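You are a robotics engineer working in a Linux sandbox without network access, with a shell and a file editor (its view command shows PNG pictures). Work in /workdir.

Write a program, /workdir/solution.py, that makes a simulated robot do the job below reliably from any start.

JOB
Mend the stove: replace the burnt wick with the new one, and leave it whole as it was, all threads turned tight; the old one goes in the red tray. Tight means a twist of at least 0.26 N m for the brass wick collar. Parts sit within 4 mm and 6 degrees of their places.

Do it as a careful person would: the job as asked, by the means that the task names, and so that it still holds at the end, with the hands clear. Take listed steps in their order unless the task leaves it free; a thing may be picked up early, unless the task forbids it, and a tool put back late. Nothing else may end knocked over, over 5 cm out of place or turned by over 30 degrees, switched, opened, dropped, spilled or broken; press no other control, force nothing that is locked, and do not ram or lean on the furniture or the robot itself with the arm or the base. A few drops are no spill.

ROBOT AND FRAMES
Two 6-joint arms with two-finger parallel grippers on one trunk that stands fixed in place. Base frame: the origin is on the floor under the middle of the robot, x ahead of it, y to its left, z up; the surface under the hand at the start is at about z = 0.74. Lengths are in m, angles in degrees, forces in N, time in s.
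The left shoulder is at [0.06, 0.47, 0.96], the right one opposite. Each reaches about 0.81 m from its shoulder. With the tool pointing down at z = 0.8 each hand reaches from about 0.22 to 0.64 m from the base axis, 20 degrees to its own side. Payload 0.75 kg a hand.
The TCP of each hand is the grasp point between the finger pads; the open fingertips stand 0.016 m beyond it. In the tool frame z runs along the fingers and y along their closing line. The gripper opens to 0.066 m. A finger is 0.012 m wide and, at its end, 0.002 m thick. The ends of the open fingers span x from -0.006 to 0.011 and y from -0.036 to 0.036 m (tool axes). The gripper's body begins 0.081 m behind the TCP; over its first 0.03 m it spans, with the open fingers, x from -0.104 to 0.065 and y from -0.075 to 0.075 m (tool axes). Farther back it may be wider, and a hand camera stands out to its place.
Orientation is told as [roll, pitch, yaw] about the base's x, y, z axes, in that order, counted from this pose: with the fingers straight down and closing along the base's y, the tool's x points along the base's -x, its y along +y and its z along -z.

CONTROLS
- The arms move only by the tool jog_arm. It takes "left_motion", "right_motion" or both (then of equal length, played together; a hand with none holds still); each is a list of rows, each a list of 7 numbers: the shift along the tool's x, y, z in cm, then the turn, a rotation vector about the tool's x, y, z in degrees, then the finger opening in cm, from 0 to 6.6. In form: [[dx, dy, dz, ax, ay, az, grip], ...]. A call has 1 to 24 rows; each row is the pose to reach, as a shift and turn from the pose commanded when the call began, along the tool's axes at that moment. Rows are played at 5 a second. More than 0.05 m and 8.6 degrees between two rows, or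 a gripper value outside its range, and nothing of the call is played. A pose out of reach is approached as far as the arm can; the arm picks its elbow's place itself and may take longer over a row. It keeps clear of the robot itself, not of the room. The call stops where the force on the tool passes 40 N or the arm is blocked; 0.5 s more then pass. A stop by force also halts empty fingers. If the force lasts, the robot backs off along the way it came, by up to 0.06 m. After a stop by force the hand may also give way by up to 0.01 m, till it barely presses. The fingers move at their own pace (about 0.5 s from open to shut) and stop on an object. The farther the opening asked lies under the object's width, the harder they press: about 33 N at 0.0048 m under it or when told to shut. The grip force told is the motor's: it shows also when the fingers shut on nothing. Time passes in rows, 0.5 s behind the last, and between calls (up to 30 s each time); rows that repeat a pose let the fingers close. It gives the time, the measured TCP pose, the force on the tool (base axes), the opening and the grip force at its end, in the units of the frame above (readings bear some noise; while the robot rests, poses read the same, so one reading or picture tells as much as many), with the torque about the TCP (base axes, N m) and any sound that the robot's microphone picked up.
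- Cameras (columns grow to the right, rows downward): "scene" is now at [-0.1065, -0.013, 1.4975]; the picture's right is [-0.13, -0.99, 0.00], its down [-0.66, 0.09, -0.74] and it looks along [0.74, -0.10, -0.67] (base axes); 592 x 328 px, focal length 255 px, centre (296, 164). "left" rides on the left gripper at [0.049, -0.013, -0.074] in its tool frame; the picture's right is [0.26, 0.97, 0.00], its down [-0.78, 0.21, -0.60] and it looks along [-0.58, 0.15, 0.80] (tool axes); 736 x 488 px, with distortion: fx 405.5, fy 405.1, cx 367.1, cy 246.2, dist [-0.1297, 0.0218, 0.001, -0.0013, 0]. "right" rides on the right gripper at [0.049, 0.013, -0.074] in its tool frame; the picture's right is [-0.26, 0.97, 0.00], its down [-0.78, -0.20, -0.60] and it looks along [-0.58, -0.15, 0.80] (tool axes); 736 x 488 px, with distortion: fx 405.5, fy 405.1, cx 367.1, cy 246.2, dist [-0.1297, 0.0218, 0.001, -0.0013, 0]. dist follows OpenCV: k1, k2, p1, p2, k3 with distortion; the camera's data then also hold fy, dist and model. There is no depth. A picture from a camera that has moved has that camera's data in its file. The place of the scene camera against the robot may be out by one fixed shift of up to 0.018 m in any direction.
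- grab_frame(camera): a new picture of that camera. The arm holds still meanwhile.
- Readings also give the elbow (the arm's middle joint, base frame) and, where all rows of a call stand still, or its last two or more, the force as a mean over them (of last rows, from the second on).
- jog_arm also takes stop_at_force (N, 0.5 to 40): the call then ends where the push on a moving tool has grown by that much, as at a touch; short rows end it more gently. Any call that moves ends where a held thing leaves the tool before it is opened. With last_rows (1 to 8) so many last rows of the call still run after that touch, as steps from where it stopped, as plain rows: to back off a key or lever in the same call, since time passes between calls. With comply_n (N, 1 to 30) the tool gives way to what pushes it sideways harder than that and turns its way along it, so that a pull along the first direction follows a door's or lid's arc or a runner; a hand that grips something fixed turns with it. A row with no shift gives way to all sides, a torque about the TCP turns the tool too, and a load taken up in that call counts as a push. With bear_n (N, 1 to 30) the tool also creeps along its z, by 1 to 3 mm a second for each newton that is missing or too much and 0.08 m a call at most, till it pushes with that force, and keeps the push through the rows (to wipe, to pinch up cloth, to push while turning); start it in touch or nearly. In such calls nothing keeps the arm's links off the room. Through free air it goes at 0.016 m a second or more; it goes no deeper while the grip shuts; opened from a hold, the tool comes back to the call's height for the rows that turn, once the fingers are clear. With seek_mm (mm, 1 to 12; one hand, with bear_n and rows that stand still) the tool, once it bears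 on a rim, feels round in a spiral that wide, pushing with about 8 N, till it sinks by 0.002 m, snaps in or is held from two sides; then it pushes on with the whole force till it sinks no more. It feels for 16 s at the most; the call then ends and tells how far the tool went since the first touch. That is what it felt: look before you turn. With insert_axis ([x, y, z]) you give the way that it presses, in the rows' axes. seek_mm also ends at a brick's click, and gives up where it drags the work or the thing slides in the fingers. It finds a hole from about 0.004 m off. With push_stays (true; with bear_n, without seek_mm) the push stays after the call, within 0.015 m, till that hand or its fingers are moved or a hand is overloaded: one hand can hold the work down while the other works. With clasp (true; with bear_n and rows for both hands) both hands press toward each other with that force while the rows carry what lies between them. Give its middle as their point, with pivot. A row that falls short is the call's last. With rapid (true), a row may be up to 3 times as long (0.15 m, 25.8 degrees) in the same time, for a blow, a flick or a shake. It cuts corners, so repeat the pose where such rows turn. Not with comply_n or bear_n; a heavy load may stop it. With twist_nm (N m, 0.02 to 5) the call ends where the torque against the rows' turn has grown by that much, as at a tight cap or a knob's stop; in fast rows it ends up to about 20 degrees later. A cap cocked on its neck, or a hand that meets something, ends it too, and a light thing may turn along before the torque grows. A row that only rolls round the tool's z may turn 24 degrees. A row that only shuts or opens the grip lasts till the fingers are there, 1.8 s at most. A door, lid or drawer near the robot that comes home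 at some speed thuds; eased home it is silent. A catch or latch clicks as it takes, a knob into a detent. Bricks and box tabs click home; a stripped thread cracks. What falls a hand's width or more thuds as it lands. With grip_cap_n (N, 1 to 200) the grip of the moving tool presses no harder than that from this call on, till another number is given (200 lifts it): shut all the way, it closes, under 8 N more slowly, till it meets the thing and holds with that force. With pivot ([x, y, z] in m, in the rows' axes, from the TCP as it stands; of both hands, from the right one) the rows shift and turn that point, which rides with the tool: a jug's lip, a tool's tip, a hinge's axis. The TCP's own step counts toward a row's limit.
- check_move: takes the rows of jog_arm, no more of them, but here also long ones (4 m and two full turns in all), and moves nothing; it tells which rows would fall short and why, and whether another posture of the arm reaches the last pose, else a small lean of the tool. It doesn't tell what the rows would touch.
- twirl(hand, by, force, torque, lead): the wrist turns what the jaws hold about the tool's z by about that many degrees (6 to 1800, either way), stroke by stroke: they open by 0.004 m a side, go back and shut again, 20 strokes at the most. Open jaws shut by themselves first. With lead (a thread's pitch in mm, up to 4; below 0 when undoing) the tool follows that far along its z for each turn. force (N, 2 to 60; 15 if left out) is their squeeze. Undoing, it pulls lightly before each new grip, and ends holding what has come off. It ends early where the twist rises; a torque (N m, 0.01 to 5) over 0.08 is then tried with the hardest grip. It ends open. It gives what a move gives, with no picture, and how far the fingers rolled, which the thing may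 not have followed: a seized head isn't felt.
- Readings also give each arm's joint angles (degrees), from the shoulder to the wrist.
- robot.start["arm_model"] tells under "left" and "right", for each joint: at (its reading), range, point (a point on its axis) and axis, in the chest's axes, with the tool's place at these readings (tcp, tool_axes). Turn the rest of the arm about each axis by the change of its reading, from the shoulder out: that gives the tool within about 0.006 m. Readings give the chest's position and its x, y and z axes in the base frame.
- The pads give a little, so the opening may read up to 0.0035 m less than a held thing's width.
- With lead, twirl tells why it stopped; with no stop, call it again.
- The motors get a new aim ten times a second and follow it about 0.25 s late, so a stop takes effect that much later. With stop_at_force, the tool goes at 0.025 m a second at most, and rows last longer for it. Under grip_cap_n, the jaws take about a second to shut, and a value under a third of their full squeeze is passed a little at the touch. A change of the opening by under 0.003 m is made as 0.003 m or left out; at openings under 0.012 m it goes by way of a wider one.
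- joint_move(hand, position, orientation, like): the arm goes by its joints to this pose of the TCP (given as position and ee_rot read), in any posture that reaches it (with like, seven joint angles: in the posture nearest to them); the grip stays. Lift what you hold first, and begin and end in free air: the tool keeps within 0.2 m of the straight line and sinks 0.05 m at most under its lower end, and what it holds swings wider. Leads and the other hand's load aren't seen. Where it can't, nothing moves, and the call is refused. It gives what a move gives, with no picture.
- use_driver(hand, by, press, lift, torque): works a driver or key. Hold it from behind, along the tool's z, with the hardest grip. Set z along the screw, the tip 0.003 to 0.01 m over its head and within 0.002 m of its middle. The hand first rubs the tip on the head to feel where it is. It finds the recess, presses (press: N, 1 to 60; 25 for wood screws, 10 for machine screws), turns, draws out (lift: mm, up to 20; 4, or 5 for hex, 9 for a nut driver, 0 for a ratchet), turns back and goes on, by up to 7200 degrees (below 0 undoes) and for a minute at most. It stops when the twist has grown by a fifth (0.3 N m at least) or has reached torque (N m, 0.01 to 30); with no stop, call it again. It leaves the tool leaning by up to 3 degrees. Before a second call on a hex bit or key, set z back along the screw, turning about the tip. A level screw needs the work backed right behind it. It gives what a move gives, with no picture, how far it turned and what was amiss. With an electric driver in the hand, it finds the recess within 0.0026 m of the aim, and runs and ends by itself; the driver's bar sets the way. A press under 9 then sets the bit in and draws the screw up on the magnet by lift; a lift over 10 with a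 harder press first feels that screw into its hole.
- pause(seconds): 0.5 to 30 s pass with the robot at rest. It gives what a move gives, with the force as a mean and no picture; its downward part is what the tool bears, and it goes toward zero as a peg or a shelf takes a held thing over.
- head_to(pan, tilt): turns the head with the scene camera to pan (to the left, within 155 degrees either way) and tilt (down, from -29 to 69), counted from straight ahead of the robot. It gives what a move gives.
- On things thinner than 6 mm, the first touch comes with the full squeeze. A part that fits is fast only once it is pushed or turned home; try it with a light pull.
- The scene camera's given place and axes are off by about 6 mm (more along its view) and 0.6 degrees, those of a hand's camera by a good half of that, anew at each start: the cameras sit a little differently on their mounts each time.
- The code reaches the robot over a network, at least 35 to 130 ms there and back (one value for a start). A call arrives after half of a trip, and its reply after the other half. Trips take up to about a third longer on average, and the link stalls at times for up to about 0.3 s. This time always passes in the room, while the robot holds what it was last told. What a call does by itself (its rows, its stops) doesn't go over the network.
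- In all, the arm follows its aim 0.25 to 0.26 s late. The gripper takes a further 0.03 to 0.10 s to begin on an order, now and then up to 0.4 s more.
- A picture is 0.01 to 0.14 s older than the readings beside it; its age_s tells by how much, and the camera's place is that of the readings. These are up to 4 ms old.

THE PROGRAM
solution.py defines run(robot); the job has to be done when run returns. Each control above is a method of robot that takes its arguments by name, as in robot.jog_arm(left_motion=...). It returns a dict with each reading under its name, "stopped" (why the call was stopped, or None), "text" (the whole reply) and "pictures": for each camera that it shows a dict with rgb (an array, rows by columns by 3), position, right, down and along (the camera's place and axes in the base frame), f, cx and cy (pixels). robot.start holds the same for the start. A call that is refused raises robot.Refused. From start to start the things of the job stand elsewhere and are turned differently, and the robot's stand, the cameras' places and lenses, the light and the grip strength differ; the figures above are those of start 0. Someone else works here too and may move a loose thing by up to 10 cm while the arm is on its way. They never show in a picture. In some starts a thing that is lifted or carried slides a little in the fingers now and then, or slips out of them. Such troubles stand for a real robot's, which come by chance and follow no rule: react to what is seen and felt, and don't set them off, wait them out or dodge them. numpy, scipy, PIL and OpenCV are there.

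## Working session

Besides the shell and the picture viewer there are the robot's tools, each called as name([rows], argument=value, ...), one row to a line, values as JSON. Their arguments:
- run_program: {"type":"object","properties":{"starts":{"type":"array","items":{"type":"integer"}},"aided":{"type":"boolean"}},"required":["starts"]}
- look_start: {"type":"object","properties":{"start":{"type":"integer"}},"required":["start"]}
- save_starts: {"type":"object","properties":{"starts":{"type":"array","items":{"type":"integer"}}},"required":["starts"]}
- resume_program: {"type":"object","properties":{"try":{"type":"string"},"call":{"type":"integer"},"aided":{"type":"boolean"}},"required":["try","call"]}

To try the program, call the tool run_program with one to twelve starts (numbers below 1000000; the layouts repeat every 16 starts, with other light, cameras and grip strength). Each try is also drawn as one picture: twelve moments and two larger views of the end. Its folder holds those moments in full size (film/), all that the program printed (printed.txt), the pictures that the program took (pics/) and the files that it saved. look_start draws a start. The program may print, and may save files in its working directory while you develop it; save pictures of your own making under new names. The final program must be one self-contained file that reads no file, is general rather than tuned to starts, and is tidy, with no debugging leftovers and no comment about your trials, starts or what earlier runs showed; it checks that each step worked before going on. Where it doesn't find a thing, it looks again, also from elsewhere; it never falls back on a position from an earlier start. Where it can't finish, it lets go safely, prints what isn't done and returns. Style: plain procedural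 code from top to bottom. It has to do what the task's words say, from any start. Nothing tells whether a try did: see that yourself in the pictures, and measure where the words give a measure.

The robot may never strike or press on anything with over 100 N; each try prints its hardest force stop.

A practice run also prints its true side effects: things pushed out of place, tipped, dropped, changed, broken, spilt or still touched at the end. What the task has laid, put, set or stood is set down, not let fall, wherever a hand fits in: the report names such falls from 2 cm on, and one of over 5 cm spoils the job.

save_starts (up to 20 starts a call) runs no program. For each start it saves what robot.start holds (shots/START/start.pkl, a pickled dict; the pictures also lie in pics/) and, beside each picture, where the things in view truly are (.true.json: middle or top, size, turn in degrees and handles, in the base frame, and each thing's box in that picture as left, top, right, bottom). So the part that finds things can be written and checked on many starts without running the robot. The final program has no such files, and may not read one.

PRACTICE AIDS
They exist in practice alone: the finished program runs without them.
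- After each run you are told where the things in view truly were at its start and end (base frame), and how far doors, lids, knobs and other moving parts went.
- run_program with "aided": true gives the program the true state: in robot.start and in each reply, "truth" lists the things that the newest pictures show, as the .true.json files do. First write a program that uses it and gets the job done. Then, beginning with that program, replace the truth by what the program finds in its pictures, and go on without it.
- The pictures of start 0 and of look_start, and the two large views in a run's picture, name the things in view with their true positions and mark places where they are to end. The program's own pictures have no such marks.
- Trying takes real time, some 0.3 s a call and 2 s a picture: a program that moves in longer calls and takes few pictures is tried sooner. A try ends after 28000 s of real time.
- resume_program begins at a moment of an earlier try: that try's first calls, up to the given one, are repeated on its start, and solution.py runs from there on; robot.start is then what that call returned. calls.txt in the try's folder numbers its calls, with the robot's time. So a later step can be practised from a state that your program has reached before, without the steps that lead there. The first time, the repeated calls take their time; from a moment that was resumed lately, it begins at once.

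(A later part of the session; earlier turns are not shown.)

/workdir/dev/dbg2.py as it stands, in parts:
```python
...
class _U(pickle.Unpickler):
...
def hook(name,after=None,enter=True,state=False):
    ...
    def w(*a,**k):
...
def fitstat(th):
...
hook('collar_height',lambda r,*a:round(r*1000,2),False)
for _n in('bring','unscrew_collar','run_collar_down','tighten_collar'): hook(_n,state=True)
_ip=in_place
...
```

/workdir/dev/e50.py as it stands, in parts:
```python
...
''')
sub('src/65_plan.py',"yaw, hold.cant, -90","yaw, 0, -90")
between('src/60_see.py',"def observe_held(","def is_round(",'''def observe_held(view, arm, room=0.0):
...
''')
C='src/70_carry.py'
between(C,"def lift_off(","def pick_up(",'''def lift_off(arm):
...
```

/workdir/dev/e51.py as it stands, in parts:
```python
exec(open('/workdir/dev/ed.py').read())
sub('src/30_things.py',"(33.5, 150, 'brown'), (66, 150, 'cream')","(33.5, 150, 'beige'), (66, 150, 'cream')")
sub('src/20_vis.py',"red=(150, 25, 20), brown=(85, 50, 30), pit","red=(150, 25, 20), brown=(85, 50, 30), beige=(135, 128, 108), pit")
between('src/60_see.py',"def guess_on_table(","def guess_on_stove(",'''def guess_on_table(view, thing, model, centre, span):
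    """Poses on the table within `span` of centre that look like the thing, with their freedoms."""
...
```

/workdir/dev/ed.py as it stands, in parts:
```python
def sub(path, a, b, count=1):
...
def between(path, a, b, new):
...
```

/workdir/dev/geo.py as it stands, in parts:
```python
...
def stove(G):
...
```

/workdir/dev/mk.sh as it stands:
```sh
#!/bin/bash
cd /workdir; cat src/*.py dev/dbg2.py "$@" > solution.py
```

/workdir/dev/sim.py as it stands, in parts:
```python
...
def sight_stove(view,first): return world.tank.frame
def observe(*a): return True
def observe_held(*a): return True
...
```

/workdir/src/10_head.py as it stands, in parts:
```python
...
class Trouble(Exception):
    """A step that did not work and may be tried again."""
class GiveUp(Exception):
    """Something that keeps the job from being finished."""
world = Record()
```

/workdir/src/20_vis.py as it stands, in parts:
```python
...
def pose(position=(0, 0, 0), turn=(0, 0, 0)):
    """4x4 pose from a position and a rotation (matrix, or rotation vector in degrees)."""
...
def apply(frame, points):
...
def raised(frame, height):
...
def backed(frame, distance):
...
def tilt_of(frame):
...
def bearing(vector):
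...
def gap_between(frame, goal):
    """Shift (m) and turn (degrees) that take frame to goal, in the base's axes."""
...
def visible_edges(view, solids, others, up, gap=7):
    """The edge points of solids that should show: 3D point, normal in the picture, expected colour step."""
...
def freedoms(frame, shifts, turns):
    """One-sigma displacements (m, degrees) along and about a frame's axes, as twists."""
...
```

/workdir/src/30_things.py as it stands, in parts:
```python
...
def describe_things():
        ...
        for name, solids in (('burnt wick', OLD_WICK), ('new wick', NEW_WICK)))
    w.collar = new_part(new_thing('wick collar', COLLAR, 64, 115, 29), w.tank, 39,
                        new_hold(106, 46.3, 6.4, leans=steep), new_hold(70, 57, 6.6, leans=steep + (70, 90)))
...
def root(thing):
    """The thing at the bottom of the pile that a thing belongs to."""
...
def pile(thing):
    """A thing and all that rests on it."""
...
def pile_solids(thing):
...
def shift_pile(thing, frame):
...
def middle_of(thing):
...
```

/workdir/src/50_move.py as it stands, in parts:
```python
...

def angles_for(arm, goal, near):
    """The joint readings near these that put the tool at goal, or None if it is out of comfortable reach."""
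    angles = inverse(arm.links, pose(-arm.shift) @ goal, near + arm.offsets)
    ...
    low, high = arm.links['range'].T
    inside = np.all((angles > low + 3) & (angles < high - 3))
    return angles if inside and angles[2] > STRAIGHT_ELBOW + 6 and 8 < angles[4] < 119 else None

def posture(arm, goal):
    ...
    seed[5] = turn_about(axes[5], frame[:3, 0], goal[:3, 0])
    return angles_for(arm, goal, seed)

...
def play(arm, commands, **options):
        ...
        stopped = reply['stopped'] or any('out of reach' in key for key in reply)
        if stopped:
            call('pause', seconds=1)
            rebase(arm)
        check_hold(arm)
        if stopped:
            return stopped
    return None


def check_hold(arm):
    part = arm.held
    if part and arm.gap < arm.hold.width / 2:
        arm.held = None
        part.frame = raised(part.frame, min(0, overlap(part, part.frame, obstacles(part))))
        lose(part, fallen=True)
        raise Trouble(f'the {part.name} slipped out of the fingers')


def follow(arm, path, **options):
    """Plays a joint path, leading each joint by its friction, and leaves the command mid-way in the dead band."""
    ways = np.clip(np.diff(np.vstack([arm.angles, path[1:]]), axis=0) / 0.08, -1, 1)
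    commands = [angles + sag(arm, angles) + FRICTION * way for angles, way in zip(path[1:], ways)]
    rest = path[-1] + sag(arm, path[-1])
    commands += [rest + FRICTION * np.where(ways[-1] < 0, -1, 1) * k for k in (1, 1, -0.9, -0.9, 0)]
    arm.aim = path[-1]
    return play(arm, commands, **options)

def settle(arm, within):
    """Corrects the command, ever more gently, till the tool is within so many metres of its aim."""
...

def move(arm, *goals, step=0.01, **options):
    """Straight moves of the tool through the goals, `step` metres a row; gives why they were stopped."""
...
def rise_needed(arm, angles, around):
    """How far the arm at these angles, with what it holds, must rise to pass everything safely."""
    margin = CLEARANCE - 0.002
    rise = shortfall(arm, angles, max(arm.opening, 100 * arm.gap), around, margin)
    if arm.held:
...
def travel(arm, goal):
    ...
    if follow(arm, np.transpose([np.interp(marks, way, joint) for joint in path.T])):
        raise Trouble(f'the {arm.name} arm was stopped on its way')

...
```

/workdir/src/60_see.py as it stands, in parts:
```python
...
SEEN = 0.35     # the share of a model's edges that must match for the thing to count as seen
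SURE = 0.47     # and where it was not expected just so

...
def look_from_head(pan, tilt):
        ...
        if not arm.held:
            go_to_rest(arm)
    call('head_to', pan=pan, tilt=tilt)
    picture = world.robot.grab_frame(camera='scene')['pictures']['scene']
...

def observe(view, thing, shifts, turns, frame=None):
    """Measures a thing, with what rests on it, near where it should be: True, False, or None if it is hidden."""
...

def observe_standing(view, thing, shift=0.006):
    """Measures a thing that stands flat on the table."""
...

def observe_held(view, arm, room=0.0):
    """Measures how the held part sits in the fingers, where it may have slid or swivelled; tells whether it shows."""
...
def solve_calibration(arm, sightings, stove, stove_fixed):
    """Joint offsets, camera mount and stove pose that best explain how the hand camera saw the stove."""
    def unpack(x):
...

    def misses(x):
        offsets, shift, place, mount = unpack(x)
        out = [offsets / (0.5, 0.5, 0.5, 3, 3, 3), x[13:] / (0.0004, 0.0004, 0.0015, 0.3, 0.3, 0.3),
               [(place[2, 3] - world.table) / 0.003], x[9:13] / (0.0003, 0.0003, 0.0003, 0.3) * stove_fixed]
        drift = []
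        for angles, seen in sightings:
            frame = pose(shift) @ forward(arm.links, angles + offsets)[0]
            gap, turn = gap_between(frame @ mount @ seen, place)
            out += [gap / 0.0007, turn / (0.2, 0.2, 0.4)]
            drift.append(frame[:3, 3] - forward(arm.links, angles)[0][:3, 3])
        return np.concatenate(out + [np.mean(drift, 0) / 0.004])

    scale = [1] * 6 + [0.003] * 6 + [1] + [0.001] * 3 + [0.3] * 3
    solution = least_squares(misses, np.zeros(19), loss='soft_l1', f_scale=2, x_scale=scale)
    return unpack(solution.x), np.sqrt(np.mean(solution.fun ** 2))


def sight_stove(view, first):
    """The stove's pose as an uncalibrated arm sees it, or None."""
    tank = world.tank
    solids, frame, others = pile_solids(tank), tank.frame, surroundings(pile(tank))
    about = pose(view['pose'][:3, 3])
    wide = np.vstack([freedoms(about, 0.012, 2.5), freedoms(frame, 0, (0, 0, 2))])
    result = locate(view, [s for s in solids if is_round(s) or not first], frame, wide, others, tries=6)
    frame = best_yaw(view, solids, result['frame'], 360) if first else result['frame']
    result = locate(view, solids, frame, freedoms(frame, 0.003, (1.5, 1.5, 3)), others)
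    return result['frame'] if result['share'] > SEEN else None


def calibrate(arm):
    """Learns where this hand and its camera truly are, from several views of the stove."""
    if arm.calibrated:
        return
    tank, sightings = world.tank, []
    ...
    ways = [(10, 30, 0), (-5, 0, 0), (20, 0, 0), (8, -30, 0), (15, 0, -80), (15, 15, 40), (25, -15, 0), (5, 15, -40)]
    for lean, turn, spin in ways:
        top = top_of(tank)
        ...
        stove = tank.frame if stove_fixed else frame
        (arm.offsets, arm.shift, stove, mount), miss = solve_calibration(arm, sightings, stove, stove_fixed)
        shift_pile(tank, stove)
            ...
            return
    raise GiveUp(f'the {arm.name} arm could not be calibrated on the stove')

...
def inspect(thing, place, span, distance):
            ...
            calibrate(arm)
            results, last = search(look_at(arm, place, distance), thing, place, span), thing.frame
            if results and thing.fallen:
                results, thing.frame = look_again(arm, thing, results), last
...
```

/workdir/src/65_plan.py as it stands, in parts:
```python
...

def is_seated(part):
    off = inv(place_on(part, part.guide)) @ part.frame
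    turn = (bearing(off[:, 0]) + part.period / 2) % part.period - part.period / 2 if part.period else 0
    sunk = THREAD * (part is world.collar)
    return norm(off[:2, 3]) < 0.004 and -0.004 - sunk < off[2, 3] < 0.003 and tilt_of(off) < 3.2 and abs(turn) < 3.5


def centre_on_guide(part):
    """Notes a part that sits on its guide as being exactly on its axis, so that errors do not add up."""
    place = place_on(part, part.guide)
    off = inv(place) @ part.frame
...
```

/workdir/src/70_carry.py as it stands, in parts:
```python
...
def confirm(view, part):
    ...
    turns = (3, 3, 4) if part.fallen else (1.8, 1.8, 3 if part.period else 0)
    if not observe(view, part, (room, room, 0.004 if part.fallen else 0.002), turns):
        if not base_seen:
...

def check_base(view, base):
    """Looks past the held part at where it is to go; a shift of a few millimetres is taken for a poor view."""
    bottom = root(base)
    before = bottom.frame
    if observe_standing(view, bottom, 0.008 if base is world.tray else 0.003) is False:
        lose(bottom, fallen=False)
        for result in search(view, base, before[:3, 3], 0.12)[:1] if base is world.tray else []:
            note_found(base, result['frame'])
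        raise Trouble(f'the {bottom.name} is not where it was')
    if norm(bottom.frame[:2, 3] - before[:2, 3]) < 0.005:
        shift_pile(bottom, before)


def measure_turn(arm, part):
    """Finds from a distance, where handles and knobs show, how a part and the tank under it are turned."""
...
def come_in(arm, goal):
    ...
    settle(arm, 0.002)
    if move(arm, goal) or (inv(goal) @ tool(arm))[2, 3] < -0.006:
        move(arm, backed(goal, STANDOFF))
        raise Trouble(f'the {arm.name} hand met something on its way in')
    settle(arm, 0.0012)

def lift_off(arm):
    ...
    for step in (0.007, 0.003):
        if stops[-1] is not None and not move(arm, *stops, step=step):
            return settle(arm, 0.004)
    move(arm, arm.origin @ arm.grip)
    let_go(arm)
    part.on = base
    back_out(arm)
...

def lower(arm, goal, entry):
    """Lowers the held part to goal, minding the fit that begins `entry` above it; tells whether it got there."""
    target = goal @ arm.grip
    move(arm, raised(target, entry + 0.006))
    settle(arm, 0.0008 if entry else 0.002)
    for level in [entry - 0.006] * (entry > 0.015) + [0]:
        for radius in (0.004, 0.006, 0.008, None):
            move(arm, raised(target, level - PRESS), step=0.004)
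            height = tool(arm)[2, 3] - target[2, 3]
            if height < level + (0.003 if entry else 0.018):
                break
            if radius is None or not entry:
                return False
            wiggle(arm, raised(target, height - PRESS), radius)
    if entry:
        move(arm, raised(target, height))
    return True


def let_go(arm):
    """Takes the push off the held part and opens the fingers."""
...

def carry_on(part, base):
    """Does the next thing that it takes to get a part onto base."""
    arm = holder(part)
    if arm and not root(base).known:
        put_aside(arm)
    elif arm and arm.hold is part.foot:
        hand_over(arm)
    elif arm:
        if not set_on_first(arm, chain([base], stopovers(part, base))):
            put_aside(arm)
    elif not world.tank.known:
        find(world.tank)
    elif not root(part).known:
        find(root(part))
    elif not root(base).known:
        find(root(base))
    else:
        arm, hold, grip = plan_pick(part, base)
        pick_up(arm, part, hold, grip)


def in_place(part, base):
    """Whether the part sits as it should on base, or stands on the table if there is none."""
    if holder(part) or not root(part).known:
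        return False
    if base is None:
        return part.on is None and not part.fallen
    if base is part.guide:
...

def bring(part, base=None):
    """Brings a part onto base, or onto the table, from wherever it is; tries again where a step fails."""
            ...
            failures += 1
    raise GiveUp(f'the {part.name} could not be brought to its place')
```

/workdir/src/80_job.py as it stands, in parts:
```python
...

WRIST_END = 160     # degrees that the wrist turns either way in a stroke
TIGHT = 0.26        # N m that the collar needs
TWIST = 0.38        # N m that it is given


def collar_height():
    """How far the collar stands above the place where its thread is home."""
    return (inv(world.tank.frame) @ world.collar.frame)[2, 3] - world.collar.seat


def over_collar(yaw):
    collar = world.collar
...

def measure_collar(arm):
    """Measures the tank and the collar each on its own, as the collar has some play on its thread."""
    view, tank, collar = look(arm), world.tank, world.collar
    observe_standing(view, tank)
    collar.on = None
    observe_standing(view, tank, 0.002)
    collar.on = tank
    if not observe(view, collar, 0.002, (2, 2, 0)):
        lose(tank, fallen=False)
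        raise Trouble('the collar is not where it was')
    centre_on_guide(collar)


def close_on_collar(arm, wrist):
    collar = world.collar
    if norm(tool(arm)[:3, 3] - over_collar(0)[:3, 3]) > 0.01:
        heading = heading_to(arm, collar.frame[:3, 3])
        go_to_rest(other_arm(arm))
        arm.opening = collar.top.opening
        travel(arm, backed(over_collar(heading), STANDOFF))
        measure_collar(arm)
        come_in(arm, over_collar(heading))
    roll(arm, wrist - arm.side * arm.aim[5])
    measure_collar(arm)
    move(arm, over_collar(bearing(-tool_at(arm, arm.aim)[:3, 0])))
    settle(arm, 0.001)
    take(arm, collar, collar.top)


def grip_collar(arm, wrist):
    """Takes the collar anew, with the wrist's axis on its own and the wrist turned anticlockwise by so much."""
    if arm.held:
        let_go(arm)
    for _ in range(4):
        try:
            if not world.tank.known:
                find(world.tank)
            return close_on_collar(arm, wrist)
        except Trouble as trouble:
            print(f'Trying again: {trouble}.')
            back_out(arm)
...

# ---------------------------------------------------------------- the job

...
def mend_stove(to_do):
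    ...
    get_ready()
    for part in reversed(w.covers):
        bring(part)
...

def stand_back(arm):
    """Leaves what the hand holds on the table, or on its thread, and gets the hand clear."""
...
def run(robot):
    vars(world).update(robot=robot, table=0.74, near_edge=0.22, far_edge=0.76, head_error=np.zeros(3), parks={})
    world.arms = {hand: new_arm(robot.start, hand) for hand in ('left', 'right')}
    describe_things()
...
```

```bash
cd /workdir && cp -r src src_023 && python3 - <<'E'
exec(open('dev/ed.py').read())
# things
sub('src/30_things.py',"w.tank, 39,","w.tank, 33,")
# move
sub('src/50_move.py','''def angles_for(arm, goal, near):
    """The joint readings near these that put the tool at goal, or None if it is out of comfortable reach."""''','''def angles_for(arm, goal, near, spare=0):
    """The joint readings near these that put the tool at goal with so many degrees to spare, or None."""''')
sub('src/50_move.py','''    inside = np.all((angles > low + 3) & (angles < high - 3))
    return angles if inside and angles[2] > STRAIGHT_ELBOW + 6 and 8 < angles[4] < 119 else None''','''    low = np.maximum(low, (-180, -180, STRAIGHT_ELBOW + 2, -180, 3, -180))
    high = np.minimum(high, (180, 180, 180, 180, 123, 180))
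    return angles if np.all((angles > low + 1 + spare) & (angles < high - 1 - spare)) else None''')
sub('src/50_move.py',"return angles_for(arm, goal, seed)","return angles_for(arm, goal, seed, spare=3)")
between('src/50_move.py','def check_hold(arm):','def follow(','''def check_hold(arm):
    """Notices a part that has left the fingers; one that is on its thread may have dragged the tank along."""
    part = arm.held
    if part and arm.gap < arm.hold.width / 2:
        arm.held = None
        if part.on:
            centre_on_guide(part)
            lose(root(part), fallen=False)
            move(arm, backed(tool(arm), STANDOFF))
        else:
            part.frame = raised(part.frame, min(0, overlap(part, part.frame, obstacles(part))))
            lose(part, fallen=True)
        raise Trouble(f'the {part.name} slipped out of the fingers')


''')
between('src/50_move.py','def settle(arm, within):','def move(','''def settle(arm, within, gains=(0.8, 0.5, 0.35, 0.25, 0.25, 0.25)):
    """Corrects the command, ever more gently, till the tool is within so many metres of its aim, or nearly so."""
    for count, gain in enumerate(gains):
        shift, turn = gap_between(tool(arm), tool_at(arm, arm.aim))
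        if norm(shift * (1, 1, 0.6)) + 0.02 * np.radians(norm(turn)) < within + 0.0003 * max(count - 2, 0):
            return
        arm.trim = np.clip(arm.trim + gain * (arm.aim - arm.angles), -4, 4)
        if follow(arm, np.array([arm.aim, arm.aim])):
            return


''')
sub('src/50_move.py','''        if stopped:
            rebase(arm)
            return stopped
    return None


def set_fingers''','''        if stopped:
            rebase(arm)
        check_hold(arm)
        if stopped:
            return stopped
    return None


def set_fingers''')
sub('src/50_move.py',"    margin = CLEARANCE - 0.002\n","    margin = CLEARANCE - 0.002 + 0.012 * world.knocks\n")
sub('src/50_move.py','''        raise Trouble(f'the {arm.name} arm was stopped on its way')''','''        world.knocks += 1
        raise (Trouble if world.knocks < 4 else GiveUp)(f'the {arm.name} arm was stopped on its way')''')
# see
between('src/60_see.py','def observe(view, thing','def observe_standing','''def in_sight(view, solids, frame, others):
    return len(visible_edges(view, *seen_from(view, frame, solids, others))[0]) >= 30


def observe(view, thing, shifts, turns, frame=None, least=SEEN):
    """Measures a thing, with what rests on it, near where it should be: True, False, or None if it is hidden."""
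    frame = thing.frame if frame is None else frame
    solids, others = pile_solids(thing), surroundings(pile(thing))
    if not in_sight(view, solids, frame, others):
        return None
    result = locate(view, solids, frame, freedoms(pose(apply(frame, (0, 0, thing.height / 2))), shifts, turns), others)
    if result['share'] < least:
        return False
    shift_pile(thing, result['frame'])
    return True


''')
sub('src/60_see.py','def observe_held(','''def still_standing(view, thing, shift):
    """The same from a poor angle or from afar, where a shift of a few millimetres is put down to the view."""
    before = thing.frame
    seen = observe_standing(view, thing, shift)
    if norm(thing.frame[:2, 3] - before[:2, 3]) < 0.005:
        shift_pile(thing, before)
    return seen is not False


def is_missing(view, part):
    """Whether a part that is partly covered fails to show where it should."""
    others, free = surroundings([part]), freedoms(pose(middle_of(part)), 0.0015, (1, 1, 2))
    return in_sight(view, part.solids, part.frame, others) and (
        locate(view, part.solids, part.frame, free, others)['share'] < SEEN + 0.05)


def observe_held(''')
sub('src/60_see.py','''SURE = 0.47     # and where it was not expected just so''','''SURE = 0.47     # the same where it was not expected just so
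FAINT = 0.27    # and where it is all but certain to be there''')
sub('src/60_see.py','''        drift = []
        for angles, seen in sightings:''','''        drift = []
        for angles, seen in sightings:''')
between('src/60_see.py','    def misses(x):','def calibrate(arm):','''    def misses(x):
        offsets, shift, place, mount = unpack(x)
        out, drift = [], []
        for angles, seen in sightings:
            frame = pose(shift) @ forward(arm.links, angles + offsets)[0]
            gap, turn = gap_between(frame @ mount @ seen, place)
            out += [gap / 0.0007, turn / (0.2, 0.2, 0.4)]
            drift.append(frame[:3, 3] - forward(arm.links, angles)[0][:3, 3])
        out += [offsets / (0.5, 0.5, 0.5, 3, 3, 3), x[13:] / (0.0004, 0.0004, 0.0015, 0.3, 0.3, 0.3),
                [(place[2, 3] - world.table) / 0.003], x[9:13] / (0.0003, 0.0003, 0.0003, 0.3) * stove_fixed]
        return np.concatenate(out + [np.mean(drift, 0) / 0.004])

    scale = [1] * 6 + [0.003] * 6 + [1] + [0.001] * 3 + [0.3] * 3
    solution = least_squares(misses, np.zeros(19), loss='soft_l1', f_scale=2, x_scale=scale)
    worst = norm(solution.fun[:6 * len(sightings)].reshape(-1, 6), axis=1).argmax()
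    return unpack(solution.x), np.sqrt(np.mean(solution.fun ** 2)), worst


def sight_stove(view, first):
    """The stove's pose as an uncalibrated arm sees it, or None."""
    tank = world.tank
    solids, frame, others = pile_solids(tank), tank.frame, surroundings(pile(tank))
    about = pose(view['pose'][:3, 3])
    wide = np.vstack([freedoms(about, 0.012, 2.5), freedoms(frame, 0, (0, 0, 2))])
    result = locate(view, [s for s in solids if is_round(s) or not first], frame, wide, others, tries=6)
    frame = best_yaw(view, solids, result['frame'], 360) if first else result['frame']
    for _ in range(3):
        result = locate(view, solids, frame, freedoms(frame, 0.003, (1.5, 1.5, 3)), others)
        frame = result['frame']
    return frame if result['share'] > SEEN else None


''')
sub('src/60_see.py','"""Joint offsets, camera mount and stove pose that best explain how the hand camera saw the stove."""','''"""Joint offsets, stove pose and camera mount that best explain how the hand camera saw the stove.

    Also gives how far the sightings miss, in their usual errors, and which of them misses most.
    """''')
sub('src/60_see.py',"for lean, turn, spin in ways:","for lean, turn, spin in ways * 2:")
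between('src/60_see.py',"        (arm.offsets, arm.shift, stove, mount), miss =","    raise GiveUp(f'the {arm.name} arm could not","""        (arm.offsets, arm.shift, stove, mount), miss, worst = solve_calibration(arm, sightings, stove, stove_fixed)
        shift_pile(tank, stove)
        if len(sightings) >= (3 if stove_fixed else 5):
            if miss < 1.5:
                arm.mount, arm.calibrated = mount, True
                world.table = world.table if stove_fixed else stove[2, 3]
                return
            del sightings[worst]
""")
sub('src/60_see.py','''            results, last = search(look_at(arm, place, distance), thing, place, span), thing.frame
''','''            view = look_at(arm, place, distance)
            if thing.fallen:
                still_standing(view, world.tank, 0.006)
            results, last = search(view, thing, place, span), thing.frame
''')
# plan
between('src/65_plan.py','def is_seated(part):','def centre_on_guide','''def is_seated(part):
    """Whether the part sits on its guide; the collar may be anywhere along its thread."""
    off = inv(place_on(part, part.guide)) @ part.frame
    if part is world.collar:
        return norm(off[:2, 3]) < 0.02 and -0.02 < off[2, 3] < 0.004 and tilt_of(off) < 6
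    turn = (bearing(off[:, 0]) + part.period / 2) % part.period - part.period / 2 if part.period else 0
    return norm(off[:2, 3]) < 0.004 and -0.005 < off[2, 3] < 0.003 and tilt_of(off) < 3.2 and abs(turn) < 3.5


''')
# carry
sub('src/70_carry.py',"0.004 if part.fallen else 0.002), turns):","0.004 if part.fallen else 0.002), turns, least=FAINT):")
between('src/70_carry.py','def check_base(','def measure_turn','''def check_base(view, base):
    """Looks past the held part at where it is to go."""
    bottom = root(base)
    if not still_standing(view, bottom, 0.008 if base is world.tray else 0.003):
        lose(bottom, fallen=False)
        for result in search(view, base, base.frame[:3, 3], 0.12)[:1] if base is world.tray else []:
            note_found(base, result['frame'])
        raise Trouble(f'the {bottom.name} is not where it was')


''')
sub('src/70_carry.py','''    if move(arm, goal) or (inv(goal) @ tool(arm))[2, 3] < -0.006:
''','''    stopped = move(arm, goal)
    if not stopped:
        settle(arm, 0.0012, gains=[0.8])
    if stopped or (inv(goal) @ tool(arm))[2, 3] < -0.006:
''')
sub('src/70_carry.py','''        raise Trouble(f'the {arm.name} hand met something on its way in')
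    settle(arm, 0.0012)''','''        raise Trouble(f'the {arm.name} hand met something on its way in')
    settle(arm, 0.0012, gains=(0.5, 0.35, 0.25, 0.25, 0.25))''')
sub('src/70_carry.py','''        if stops[-1] is not None and not move(arm, *stops, step=step):
            return settle(arm, 0.004)
''','''        if stops[-1] is not None and not move(arm, *stops, step=step):
            if stops[-1][2, 3] - tool(arm)[2, 3] > 0.02:
                break
            return settle(arm, 0.004)
''')
between('src/70_carry.py','def lower(','def let_go','''def lower(arm, goal, entry):
    """Lowers the held part to goal, minding the fit that begins `entry` above it; tells whether it may be let go."""
    target = goal @ arm.grip
    move(arm, raised(target, entry + 0.006))
    settle(arm, 0.0008 if entry else 0.002)
    for level in [entry - 0.009] * (entry > 0.015) + [0]:
        for count, radius in enumerate((0.004, 0.006, 0.008, None)):
            move(arm, raised(target, level - PRESS), step=0.004)
            height = tool(arm)[2, 3] - target[2, 3]
            if height < level + (0.003 if entry else 0.018) or (count and height < entry - 0.004):
                break
            if radius is None or not entry:
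                return False
            wiggle(arm, raised(target, height - PRESS), radius)
    if entry:
        move(arm, raised(target, height))
    return True


''')
between('src/70_carry.py','def carry_on(','def in_place','''def carry_on(part, base):
    """Does the next thing that it takes to get a part onto base."""
    arm = holder(part)
    if arm and part.on:
        let_go(arm)
        back_out(arm)
    elif arm and not root(base).known:
        put_aside(arm)
    elif arm and arm.hold is part.foot:
        hand_over(arm)
    elif arm:
        if not set_on_first(arm, chain([base], stopovers(part, base))):
            put_aside(arm)
    elif not world.tank.known:
        find(world.tank)
    elif not root(part).known:
        find(root(part))
    elif not root(base).known:
        find(root(base))
    elif part is world.collar and is_seated(part):
        unscrew_collar(world.worker)
    else:
        arm, hold, grip = plan_pick(part, base)
        pick_up(arm, part, hold, grip)


''')
between('src/70_carry.py','def bring(',None,'''def try_to_bring(part, base, steps):
    """Works at getting a part onto base (None: the table) from wherever it is; tells whether it got there."""
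    failures = 0
    for _ in range(steps):
        if in_place(part, base):
            break
        try:
            if failures >= 3 and holder(part) and not part.on:
                failures = 0
                put_aside(holder(part))
            else:
                carry_on(part, base or choose_park(part))
        except Trouble as trouble:
            print(f'Trying again: {trouble}.')
            failures += 1
    done = in_place(part, base)
    if done and base:
        world.parks.pop(part, None)
    if done and base is part.guide:
        centre_on_guide(part)
    return done


def bring(part, base=None):
    if not try_to_bring(part, base, 30):
        raise GiveUp(f'the {part.name} could not be brought to its place')
    world.parks.pop(part, None)


def fit_over(part, under):
    """Fits a part over another; where it does not go in, or has shifted the other, that one is seen to first."""
    for _ in range(4):
        if try_to_bring(part, part.guide, 9) and not is_missing(look(world.worker), under):
            return
        bring(part)
        lose(under, fallen=True)
        bring(under, under.guide)
    raise GiveUp(f'the {part.name} could not be fitted')
''')
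sub('src/70_carry.py','''    done = in_place(part, base)
    if done and base:
        world.parks.pop(part, None)
    if done and base is part.guide:
        centre_on_guide(part)
    return done
''','''    if not in_place(part, base):
        return False
    world.parks.pop(part, None)
    if base is part.guide:
        centre_on_guide(part)
    return True
''')
sub('src/70_carry.py','''could not be brought to its place')
    world.parks.pop(part, None)
''','''could not be brought to its place')
''')
# job
between('src/80_job.py','WRIST_END =','def over_collar','''WRIST_END = 160     # degrees that the wrist turns either way in a stroke
TIGHT = 0.26        # N m that the collar needs
TWIST = 0.36        # N m that it is given


def collar_height():
    """How far the collar stands above the place where its thread is home."""
    return world.collar.frame[2, 3] - world.table - world.collar.seat


''')
between('src/80_job.py','def measure_collar','# ---------------------------------------------------------------- the job','''def measure_collar(arm):
    """Measures the tank and the collar each on its own, as the collar has some play on its thread."""
    view, tank, collar = look(arm), world.tank, world.collar
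    observe_standing(view, tank)
    collar.on = None
    tank_seen = observe_standing(view, tank, 0.002)
    collar.on = tank
    if not observe(view, collar, 0.002, (2, 2, 0)):
        lose(collar if tank_seen else tank, fallen=bool(tank_seen))
        raise Trouble('the collar is not where it was')
    centre_on_guide(collar)


def grip_collar(arm, wrist):
    """Takes the collar anew, with the wrist's axis on its own and the wrist turned anticlockwise by so much."""
    collar = world.collar
    if arm.held:
        let_go(arm)
    else:
        collar.on, collar.fallen = world.tank, False
        centre_on_guide(collar)
        heading = heading_to(arm, collar.frame[:3, 3])
        go_to_rest(other_arm(arm))
        arm.opening = collar.top.opening
        travel(arm, backed(over_collar(heading), STANDOFF))
        measure_collar(arm)
        come_in(arm, over_collar(heading))
    roll(arm, wrist - arm.side * arm.aim[5])
    measure_collar(arm)
    move(arm, over_collar(bearing(-tool_at(arm, arm.aim)[:3, 0])))
    settle(arm, 0.001)
    take(arm, collar, collar.top)


def collar_is_free(arm):
    """Pulls lightly on the held collar; it stays up only if it comes without the tank."""
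    start, collar, tank = tool(arm), world.collar, world.tank
    move(arm, raised(start, 0.018), step=0.004)
    collar.on, standing = None, tank.frame
    observe(look(arm), tank, (0.002, 0.002, 0.004), (0.5, 0.5, 0))
    free = tool(arm)[2, 3] - start[2, 3] - max(tank.frame[2, 3] - standing[2, 3], 0) > 0.0065
    shift_pile(tank, standing)
    collar.on = tank
    if not free:
        move(arm, start, step=0.004)
    return free


def unscrew_collar(arm):
    """Turns the collar off its thread and lifts it; the hand presses at first so that the tank stays put."""
    for stroke in range(9):
        grip_collar(arm, -WRIST_END)
        last_turn = collar_height() > THREAD - 0.001 or stroke > 2
        if stroke == 0:
            press(arm, 10)
            roll(arm, 18, step=3)
            if abs(arm.torque[2]) > 0.4:
                raise GiveUp('the collar does not come loose')
            press(arm, 0)
        roll(arm, WRIST_END - arm.side * arm.aim[5], step=15)
        if last_turn and collar_is_free(arm):
            return lift_off(arm)
    raise GiveUp('the collar does not come off its thread')


def run_collar_down(arm):
    """Turns the collar down its thread till it meets its seat; gives the torque that friction alone showed."""
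    friction = []
    for _ in range(8):
        grip_collar(arm, WRIST_END)
        height = collar_height()
        press(arm, 5)
        if not roll(arm, -2 * WRIST_END, step=14 if height > 0.0035 else 7, twist_nm=0.15):
            friction.append(arm.torque[2])
        elif height < 0.0035:
            return np.median(friction) if friction else 0.12
    raise Trouble('the collar does not run down its thread')


def tighten_collar(arm, friction):
    """Tightens the collar in small steps, pressing so that the tank stays put; grips anew where it slips."""
    best = 0
    for count, wrist in enumerate((20, 55, 5, 40, -10)):
        grip_collar(arm, wrist)
        press(arm, 12)
        twists = [0]
        while len(twists) < 14 and twists[-1] > max(twists) - 0.12 and best < TWIST:
            roll(arm, -2)
            twists.append(arm.torque[2] - friction)
            best = max(best, min(twists[-2:]))
        roll(arm, 2)
        if best >= TWIST - 0.015 * count:
            break
    let_go(arm)
    back_out(arm)
    measure_collar(arm)
    if best < TIGHT + 0.03 or collar_height() > 0.0025:
        raise Trouble(f'the collar is not tight (it took {best:.2f} N m)')


def screw_collar_on(arm):
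    for _ in range(5):
        try:
            fit_over(world.collar, world.new_wick)
            return tighten_collar(arm, run_collar_down(arm))
        except Trouble as trouble:
            print(f'Trying again: {trouble}.')
    raise GiveUp('the collar could not be turned tight')


''')
between('src/80_job.py','    for part in reversed(w.covers):','def stand_back','''    for part in reversed([w.collar] + w.covers):
        bring(part)
    to_do.pop(0)
    bring(w.old_wick, w.tray)
    to_do.pop(0)
    bring(w.new_wick, w.tank)
    to_do.pop(0)
    screw_collar_on(w.worker)
    to_do.pop(0)
    bring(w.spreader, w.tank)
    for under, part in zip(w.covers, w.covers[1:]):
        fit_over(part, under)
    to_do.pop(0)


''')
sub('src/80_job.py','''        go_to_rest(arm)
    except Trouble as trouble:''','''        go_to_rest(arm)
    except (Trouble, GiveUp) as trouble:''')
sub('src/80_job.py',"head_error=np.zeros(3), parks={})","head_error=np.zeros(3),\n                       parks={}, knocks=0)")
sub('dev/dbg2.py',"for _n in('bring','unscrew_collar','run_collar_down','tighten_collar'): hook(_n,state=True)","for _n in('try_to_bring','unscrew_collar','run_collar_down','tighten_collar'): hook(_n,state=True)\nhook('is_missing',lambda r,c,v,th:f'{r} '+fitstat(th),False)")
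sub('dev/sim.py',"def observe(*a): return True","def observe(*a,**k): return True\ndef is_missing(*a): return False")
E
bash dev/mk.sh; export OMP_NUM_THREADS=1 OPENBLAS_NUM_THREADS=1; for s in 0 7 15; do python3 dev/sim.py $s; done
```

```text
The stove is mended.
0 t 676 calls 269 looks 75 cpu 13 rest:l0 plat:l0 chim:l0 cone:l15 spre:l10 wick:l10 wick:r10 wick:l10 coll:l0 spre:l10 cone:l15 chim:l0 plat:l0 rest:l0
The stove is mended.
7 t 622 calls 252 looks 68 cpu 11 rest:l0 plat:l0 chim:l0 cone:l15 spre:l10 wick:l45 wick:l10 coll:l0 spre:l10 cone:l15 chim:l0 plat:l0 rest:l0
The stove is mended.
15 t 625 calls 254 looks 68 cpu 9 rest:l0 plat:l0 chim:l0 cone:l15 spre:l10 wick:l10 wick:l38 coll:l0 spre:l10 cone:l15 chim:l0 plat:l0 rest:l0
```

run_program(starts=[16,17,18,19,20,21,22,23,24,25,26,27], aided=true)

```text
start 16: the program ran to its end; ended at 897 s after 446 calls; force stops 0; side effects: none; picture: runs/024_start16/film.png
truly, at the start (base frame, m): new wick middle [0.382, 0.047, 0.763], turned -6.0 degrees; flame spreader middle [0.55, 0.15, 0.86], turned -90.0 degrees; burner cone middle [0.55, 0.15, 0.844], turned -90.0 degrees; stove chimney middle [0.55, 0.15, 0.85], turned -90.0 degrees; stove top plate middle [0.55, 0.15, 0.902], turned -90.0 degrees; iron pan rest middle [0.55, 0.15, 0.913], turned -90.0 degrees; stove scrap top [0.544, -0.225, 0.744], turned -123.0 degrees; red tray middle [0.544, -0.225, 0.755], turned -123.0 degrees; paraffin stove tank middle [0.538, 0.151, 0.799], turned -90.0 degrees
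truly, at the end (base frame, m): flame spreader middle [0.55, 0.151, 0.86], turned -91.0 degrees; burner cone middle [0.551, 0.15, 0.844], turned -91.0 degrees; stove chimney middle [0.552, 0.149, 0.85], turned -89.0 degrees; stove top plate middle [0.553, 0.15, 0.902], turned -88.0 degrees; iron pan rest middle [0.554, 0.149, 0.913], turned -90.0 degrees; burnt wick middle [0.545, -0.226, 0.767], turned -160.0 degrees; stove scrap top [0.546, -0.224, 0.744], turned -123.0 degrees; red tray middle [0.546, -0.224, 0.755], turned -123.0 degrees
The stove is mended.

start 17: the program ran to its end; ended at 880 s after 438 calls; force stops 0; side effects: none; picture: runs/024_start17/film.png
truly, at the start (base frame, m): new wick middle [0.537, 0.062, 0.763], turned 105.0 degrees; flame spreader middle [0.55, 0.25, 0.86], turned -90.0 degrees; burner cone middle [0.55, 0.25, 0.844], turned -90.0 degrees; stove chimney middle [0.55, 0.25, 0.85], turned -90.0 degrees; stove top plate middle [0.55, 0.25, 0.902], turned -90.0 degrees; iron pan rest middle [0.55, 0.25, 0.913], turned -90.0 degrees; stove scrap top [0.359, -0.046, 0.744], turned -51.0 degrees; red tray middle [0.359, -0.046, 0.755], turned -51.0 degrees; paraffin stove tank middle [0.539, 0.251, 0.799], turned -90.0 degrees
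truly, at the end (base frame, m): flame spreader middle [0.548, 0.247, 0.86], turned -94.0 degrees; burner cone middle [0.548, 0.246, 0.844], turned -96.0 degrees; stove chimney middle [0.549, 0.247, 0.85], turned -94.0 degrees; stove top plate middle [0.55, 0.246, 0.902], turned -97.0 degrees; iron pan rest middle [0.551, 0.246, 0.913], turned -95.0 degrees; burnt wick middle [0.363, -0.049, 0.767], turned -132.0 degrees; stove scrap top [0.359, -0.046, 0.744], turned -51.0 degrees; paraffin stove tank middle [0.536, 0.25, 0.799], turned -95.0 degrees
The stove is mended.

start 18: the program ran to its end; ended at 928 s after 451 calls; force stops 0; side effects: none; picture: runs/024_start18/film.png
truly, at the start (base frame, m): new wick middle [0.328, 0.069, 0.763], turned 120.0 degrees; burner cone middle [0.55, 0.25, 0.844], turned -90.0 degrees; stove chimney middle [0.55, 0.25, 0.85], turned -90.0 degrees; stove top plate middle [0.55, 0.25, 0.902], turned -90.0 degrees; iron pan rest middle [0.55, 0.25, 0.913], turned -90.0 degrees; stove scrap top [0.533, 0.032, 0.744], turned 96.0 degrees; red tray middle [0.533, 0.032, 0.755], turned 96.0 degrees; paraffin stove tank middle [0.539, 0.251, 0.799], turned -90.0 degrees
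truly, at the end (base frame, m): flame spreader middle [0.547, 0.25, 0.86], turned -94.0 degrees; burner cone middle [0.547, 0.251, 0.844], turned -94.0 degrees; stove chimney middle [0.547, 0.25, 0.85], turned -95.0 degrees; stove top plate middle [0.549, 0.249, 0.902], turned -97.0 degrees; iron pan rest middle [0.55, 0.25, 0.913], turned -95.0 degrees; burnt wick middle [0.533, 0.029, 0.767], turned -107.0 degrees; stove scrap top [0.533, 0.032, 0.744], turned 96.0 degrees; paraffin stove tank middle [0.534, 0.252, 0.799], turned -95.0 degrees
The stove is mended.

start 19: the program ran to its end; ended at 920 s after 458 calls; force stops 0; side effects: none; picture: runs/024_start19/film.png
truly, at the start (base frame, m): new wick middle [0.313, 0.023, 0.763], turned 125.0 degrees; flame spreader middle [0.55, 0.2, 0.86], turned -90.0 degrees; burner cone middle [0.55, 0.2, 0.844], turned -90.0 degrees; stove chimney middle [0.55, 0.2, 0.85], turned -90.0 degrees; stove top plate middle [0.55, 0.2, 0.902], turned -90.0 degrees; iron pan rest middle [0.55, 0.2, 0.913], turned -90.0 degrees; stove scrap top [0.536, -0.007, 0.744], turned -55.0 degrees; red tray middle [0.536, -0.007, 0.755], turned -55.0 degrees; paraffin stove tank middle [0.539, 0.201, 0.799], turned -90.0 degrees
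truly, at the end (base frame, m): flame spreader middle [0.548, 0.2, 0.86], turned -89.0 degrees; burner cone middle [0.548, 0.2, 0.844], turned -88.0 degrees; stove chimney middle [0.55, 0.2, 0.85], turned -92.0 degrees; stove top plate middle [0.55, 0.201, 0.902], turned -90.0 degrees; iron pan rest middle [0.55, 0.201, 0.913], turned -90.0 degrees; burnt wick middle [0.536, -0.013, 0.767], turned -107.0 degrees; stove scrap top [0.536, -0.008, 0.744], turned -55.0 degrees; paraffin stove tank middle [0.538, 0.201, 0.799], turned -91.0 degrees
Trying again: the pan rest slipped out of the fingers.
The stove is mended.

start 20: the program ran to its end; ended at 929 s after 441 calls; force stops 0; side effects: none; picture: runs/024_start20/film.png
truly, at the start (base frame, m): new wick middle [0.459, 0.044, 0.763], turned -76.0 degrees; flame spreader middle [0.55, 0.3, 0.86], turned -90.0 degrees; burner cone middle [0.55, 0.3, 0.844], turned -90.0 degrees; stove chimney middle [0.55, 0.3, 0.85], turned -90.0 degrees; stove top plate middle [0.55, 0.3, 0.902], turned -90.0 degrees; iron pan rest middle [0.55, 0.3, 0.913], turned -90.0 degrees; stove scrap top [0.604, -0.051, 0.744], turned -88.0 degrees; red tray middle [0.604, -0.051, 0.755], turned -88.0 degrees
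truly, at the end (base frame, m): flame spreader middle [0.546, 0.299, 0.86], turned -94.0 degrees; burner cone middle [0.546, 0.299, 0.844], turned -96.0 degrees; stove chimney middle [0.547, 0.299, 0.85], turned -93.0 degrees; stove top plate middle [0.548, 0.3, 0.902], turned -94.0 degrees; iron pan rest middle [0.549, 0.299, 0.913], turned -92.0 degrees; burnt wick middle [0.598, -0.055, 0.767], turned -157.0 degrees; stove scrap top [0.604, -0.05, 0.744], turned -88.0 degrees; paraffin stove tank middle [0.535, 0.3, 0.799], turned -94.0 degrees
Trying again: the right hand cannot reach [ 0.605 -0.054  0.778].
Trying again: the chimney is not where it should be.
The stove is mended.

start 21: the program ran to its end; ended at 897 s after 461 calls; force stops 0; side effects: none; picture: runs/024_start21/film.png
truly, at the start (base frame, m): new wick middle [0.387, 0.224, 0.763], turned 14.0 degrees; flame spreader middle [0.55, 0.3, 0.86], turned -90.0 degrees; burner cone middle [0.55, 0.3, 0.844], turned -90.0 degrees; stove chimney middle [0.55, 0.3, 0.85], turned -90.0 degrees; stove top plate middle [0.55, 0.3, 0.902], turned -90.0 degrees; iron pan rest middle [0.55, 0.3, 0.913], turned -90.0 degrees; stove scrap top [0.547, 0.028, 0.744], turned 112.0 degrees; red tray middle [0.547, 0.028, 0.755], turned 112.0 degrees; paraffin stove tank middle [0.539, 0.301, 0.799], turned -90.0 degrees
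truly, at the end (base frame, m): flame spreader middle [0.551, 0.3, 0.86], turned -92.0 degrees; burner cone middle [0.552, 0.3, 0.844], turned -92.0 degrees; stove chimney middle [0.552, 0.3, 0.85], turned -90.0 degrees; stove top plate middle [0.552, 0.301, 0.902], turned -90.0 degrees; iron pan rest middle [0.552, 0.302, 0.913], turned -91.0 degrees; burnt wick middle [0.55, 0.022, 0.767], turned -119.0 degrees; stove scrap top [0.548, 0.027, 0.744], turned 112.0 degrees; paraffin stove tank middle [0.539, 0.301, 0.799], turned -92.0 degrees
Trying again: the wick collar is not where it should be.
The stove is mended.

start 22: the program ran to its end; ended at 825 s after 411 calls; force stops 0; side effects: none; picture: runs/024_start22/film.png
truly, at the start (base frame, m): new wick middle [0.599, 0.053, 0.763], turned 166.0 degrees; flame spreader middle [0.55, 0.2, 0.86], turned -90.0 degrees; burner cone middle [0.55, 0.2, 0.844], turned -90.0 degrees; stove chimney middle [0.55, 0.2, 0.85], turned -90.0 degrees; stove top plate middle [0.55, 0.2, 0.902], turned -90.0 degrees; iron pan rest middle [0.55, 0.2, 0.913], turned -90.0 degrees; stove scrap top [0.536, -0.078, 0.744], turned -57.0 degrees; paraffin stove tank middle [0.539, 0.201, 0.799], turned -90.0 degrees; red tray middle [0.536, -0.078, 0.755], turned -57.0 degrees
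truly, at the end (base frame, m): flame spreader middle [0.547, 0.196, 0.86], turned -96.0 degrees; burner cone middle [0.547, 0.197, 0.844], turned -93.0 degrees; stove chimney middle [0.547, 0.197, 0.85], turned -94.0 degrees; stove top plate middle [0.548, 0.198, 0.902], turned -94.0 degrees; iron pan rest middle [0.549, 0.198, 0.913], turned -93.0 degrees; burnt wick middle [0.524, -0.066, 0.767], turned -111.0 degrees; stove scrap top [0.537, -0.078, 0.744], turned -57.0 degrees; paraffin stove tank middle [0.535, 0.198, 0.799], turned -95.0 degrees
The stove is mended.

start 23: the program ran to its end; ended at 889 s after 436 calls; force stops 0; side effects: none; picture: runs/024_start23/film.png
truly, at the start (base frame, m): new wick middle [0.387, 0.021, 0.763], turned 65.0 degrees; flame spreader middle [0.55, 0.25, 0.86], turned -90.0 degrees; burner cone middle [0.55, 0.25, 0.844], turned -90.0 degrees; stove chimney middle [0.55, 0.25, 0.85], turned -90.0 degrees; stove top plate middle [0.55, 0.25, 0.902], turned -90.0 degrees; iron pan rest middle [0.55, 0.25, 0.913], turned -90.0 degrees; stove scrap top [0.575, -0.007, 0.744], turned 57.0 degrees; red tray middle [0.575, -0.007, 0.755], turned 57.0 degrees; paraffin stove tank middle [0.538, 0.251, 0.799], turned -90.0 degrees
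truly, at the end (base frame, m): flame spreader middle [0.553, 0.252, 0.86], turned -91.0 degrees; burner cone middle [0.551, 0.253, 0.844], turned -86.0 degrees; stove chimney middle [0.552, 0.252, 0.85], turned -94.0 degrees; stove top plate middle [0.551, 0.253, 0.902], turned -95.0 degrees; iron pan rest middle [0.553, 0.252, 0.913], turned -92.0 degrees; burnt wick middle [0.577, -0.008, 0.767], turned -82.0 degrees; stove scrap top [0.577, -0.009, 0.744], turned 57.0 degrees; paraffin stove tank middle [0.541, 0.253, 0.799], turned -92.0 degrees
Trying again: the pan rest slipped out of the fingers.
The stove is mended.

start 24: the program ran to its end; ended at 926 s after 455 calls; force stops 0; side effects: none; picture: runs/024_start24/film.png
truly, at the start (base frame, m): new wick middle [0.348, 0.071, 0.763], turned -36.0 degrees; flame spreader middle [0.55, 0.3, 0.86], turned -90.0 degrees; burner cone middle [0.55, 0.3, 0.844], turned -90.0 degrees; stove chimney middle [0.55, 0.3, 0.85], turned -90.0 degrees; stove top plate middle [0.55, 0.3, 0.902], turned -90.0 degrees; iron pan rest middle [0.55, 0.3, 0.913], turned -90.0 degrees; stove scrap top [0.552, 0.035, 0.744], turned -113.0 degrees; paraffin stove tank middle [0.538, 0.301, 0.799], turned -90.0 degrees; red tray middle [0.552, 0.035, 0.755], turned -113.0 degrees
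truly, at the end (base frame, m): flame spreader middle [0.549, 0.3, 0.86], turned -91.0 degrees; burner cone middle [0.549, 0.301, 0.844], turned -91.0 degrees; stove chimney middle [0.549, 0.3, 0.85], turned -89.0 degrees; stove top plate middle [0.548, 0.301, 0.902], turned -87.0 degrees; iron pan rest middle [0.548, 0.302, 0.913], turned -89.0 degrees; burnt wick middle [0.553, 0.033, 0.767], turned -119.0 degrees; stove scrap top [0.554, 0.032, 0.744], turned -113.0 degrees; paraffin stove tank middle [0.539, 0.301, 0.799], turned -90.0 degrees
The stove is mended.

start 25: the program ran to its end; ended at 889 s after 432 calls; force stops 0; side effects: none; picture: runs/024_start25/film.png
truly, at the start (base frame, m): new wick middle [0.398, 0.026, 0.763], turned 147.0 degrees; flame spreader middle [0.55, 0.2, 0.86], turned -90.0 degrees; burner cone middle [0.55, 0.2, 0.844], turned -90.0 degrees; stove chimney middle [0.55, 0.2, 0.85], turned -90.0 degrees; stove top plate middle [0.55, 0.2, 0.902], turned -90.0 degrees; iron pan rest middle [0.55, 0.2, 0.913], turned -90.0 degrees; stove scrap top [0.581, 0.015, 0.744], turned 88.0 degrees; paraffin stove tank middle [0.539, 0.201, 0.799], turned -90.0 degrees; red tray middle [0.581, 0.015, 0.755], turned 88.0 degrees
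truly, at the end (base frame, m): flame spreader middle [0.546, 0.199, 0.86], turned -93.0 degrees; burner cone middle [0.546, 0.199, 0.844], turned -91.0 degrees; stove chimney middle [0.549, 0.198, 0.85], turned -94.0 degrees; stove top plate middle [0.55, 0.199, 0.902], turned -70.0 degrees; iron pan rest middle [0.551, 0.199, 0.913], turned -91.0 degrees; burnt wick middle [0.583, 0.014, 0.767], turned -73.0 degrees; stove scrap top [0.581, 0.015, 0.744], turned 88.0 degrees; paraffin stove tank middle [0.536, 0.2, 0.799], turned -93.0 degrees
Trying again: the fingers did not close on the top plate as they should.
Trying again: the top plate is not where it should be.
The stove is mended.

start 26: the program ran to its end; ended at 849 s after 417 calls; force stops 0; side effects: none; picture: runs/024_start26/film.png
truly, at the start (base frame, m): new wick middle [0.398, -0.048, 0.763], turned 166.0 degrees; flame spreader middle [0.55, 0.25, 0.86], turned -90.0 degrees; burner cone middle [0.55, 0.25, 0.844], turned -90.0 degrees; stove chimney middle [0.55, 0.25, 0.85], turned -90.0 degrees; stove top plate middle [0.55, 0.25, 0.902], turned -90.0 degrees; iron pan rest middle [0.55, 0.25, 0.913], turned -90.0 degrees; stove scrap top [0.527, -0.009, 0.744], turned -120.0 degrees; red tray middle [0.527, -0.009, 0.755], turned -120.0 degrees; paraffin stove tank middle [0.538, 0.251, 0.799], turned -90.0 degrees
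truly, at the end (base frame, m): flame spreader middle [0.549, 0.249, 0.86], turned -90.0 degrees; burner cone middle [0.548, 0.25, 0.844], turned -90.0 degrees; stove chimney middle [0.55, 0.25, 0.85], turned -91.0 degrees; stove top plate middle [0.55, 0.25, 0.902], turned -92.0 degrees; iron pan rest middle [0.552, 0.25, 0.913], turned -91.0 degrees; burnt wick middle [0.528, -0.009, 0.767], turned -106.0 degrees; stove scrap top [0.527, -0.011, 0.744], turned -120.0 degrees; paraffin stove tank middle [0.537, 0.251, 0.799], turned -92.0 degrees
The stove is mended.

start 27: the program ran to its end; ended at 872 s after 437 calls; force stops 0; side effects: none; picture: runs/024_start27/film.png
truly, at the start (base frame, m): new wick middle [0.413, -0.036, 0.763], turned -50.0 degrees; flame spreader middle [0.55, 0.2, 0.86], turned -90.0 degrees; burner cone middle [0.55, 0.2, 0.844], turned -90.0 degrees; stove chimney middle [0.55, 0.2, 0.85], turned -90.0 degrees; stove top plate middle [0.55, 0.2, 0.902], turned -90.0 degrees; iron pan rest middle [0.55, 0.2, 0.913], turned -90.0 degrees; stove scrap top [0.583, -0.153, 0.744], turned -79.0 degrees; paraffin stove tank middle [0.539, 0.201, 0.799], turned -90.0 degrees; red tray middle [0.583, -0.153, 0.755], turned -79.0 degrees
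truly, at the end (base frame, m): flame spreader middle [0.552, 0.201, 0.86], turned -91.0 degrees; burner cone middle [0.551, 0.201, 0.844], turned -90.0 degrees; stove chimney middle [0.553, 0.2, 0.85], turned -90.0 degrees; stove top plate middle [0.553, 0.201, 0.902], turned -92.0 degrees; iron pan rest middle [0.554, 0.202, 0.913], turned -90.0 degrees; burnt wick middle [0.584, -0.152, 0.767], turned -146.0 degrees; stove scrap top [0.584, -0.152, 0.744], turned -79.0 degrees; paraffin stove tank middle [0.54, 0.201, 0.799], turned -91.0 degrees
The stove is mended.
```

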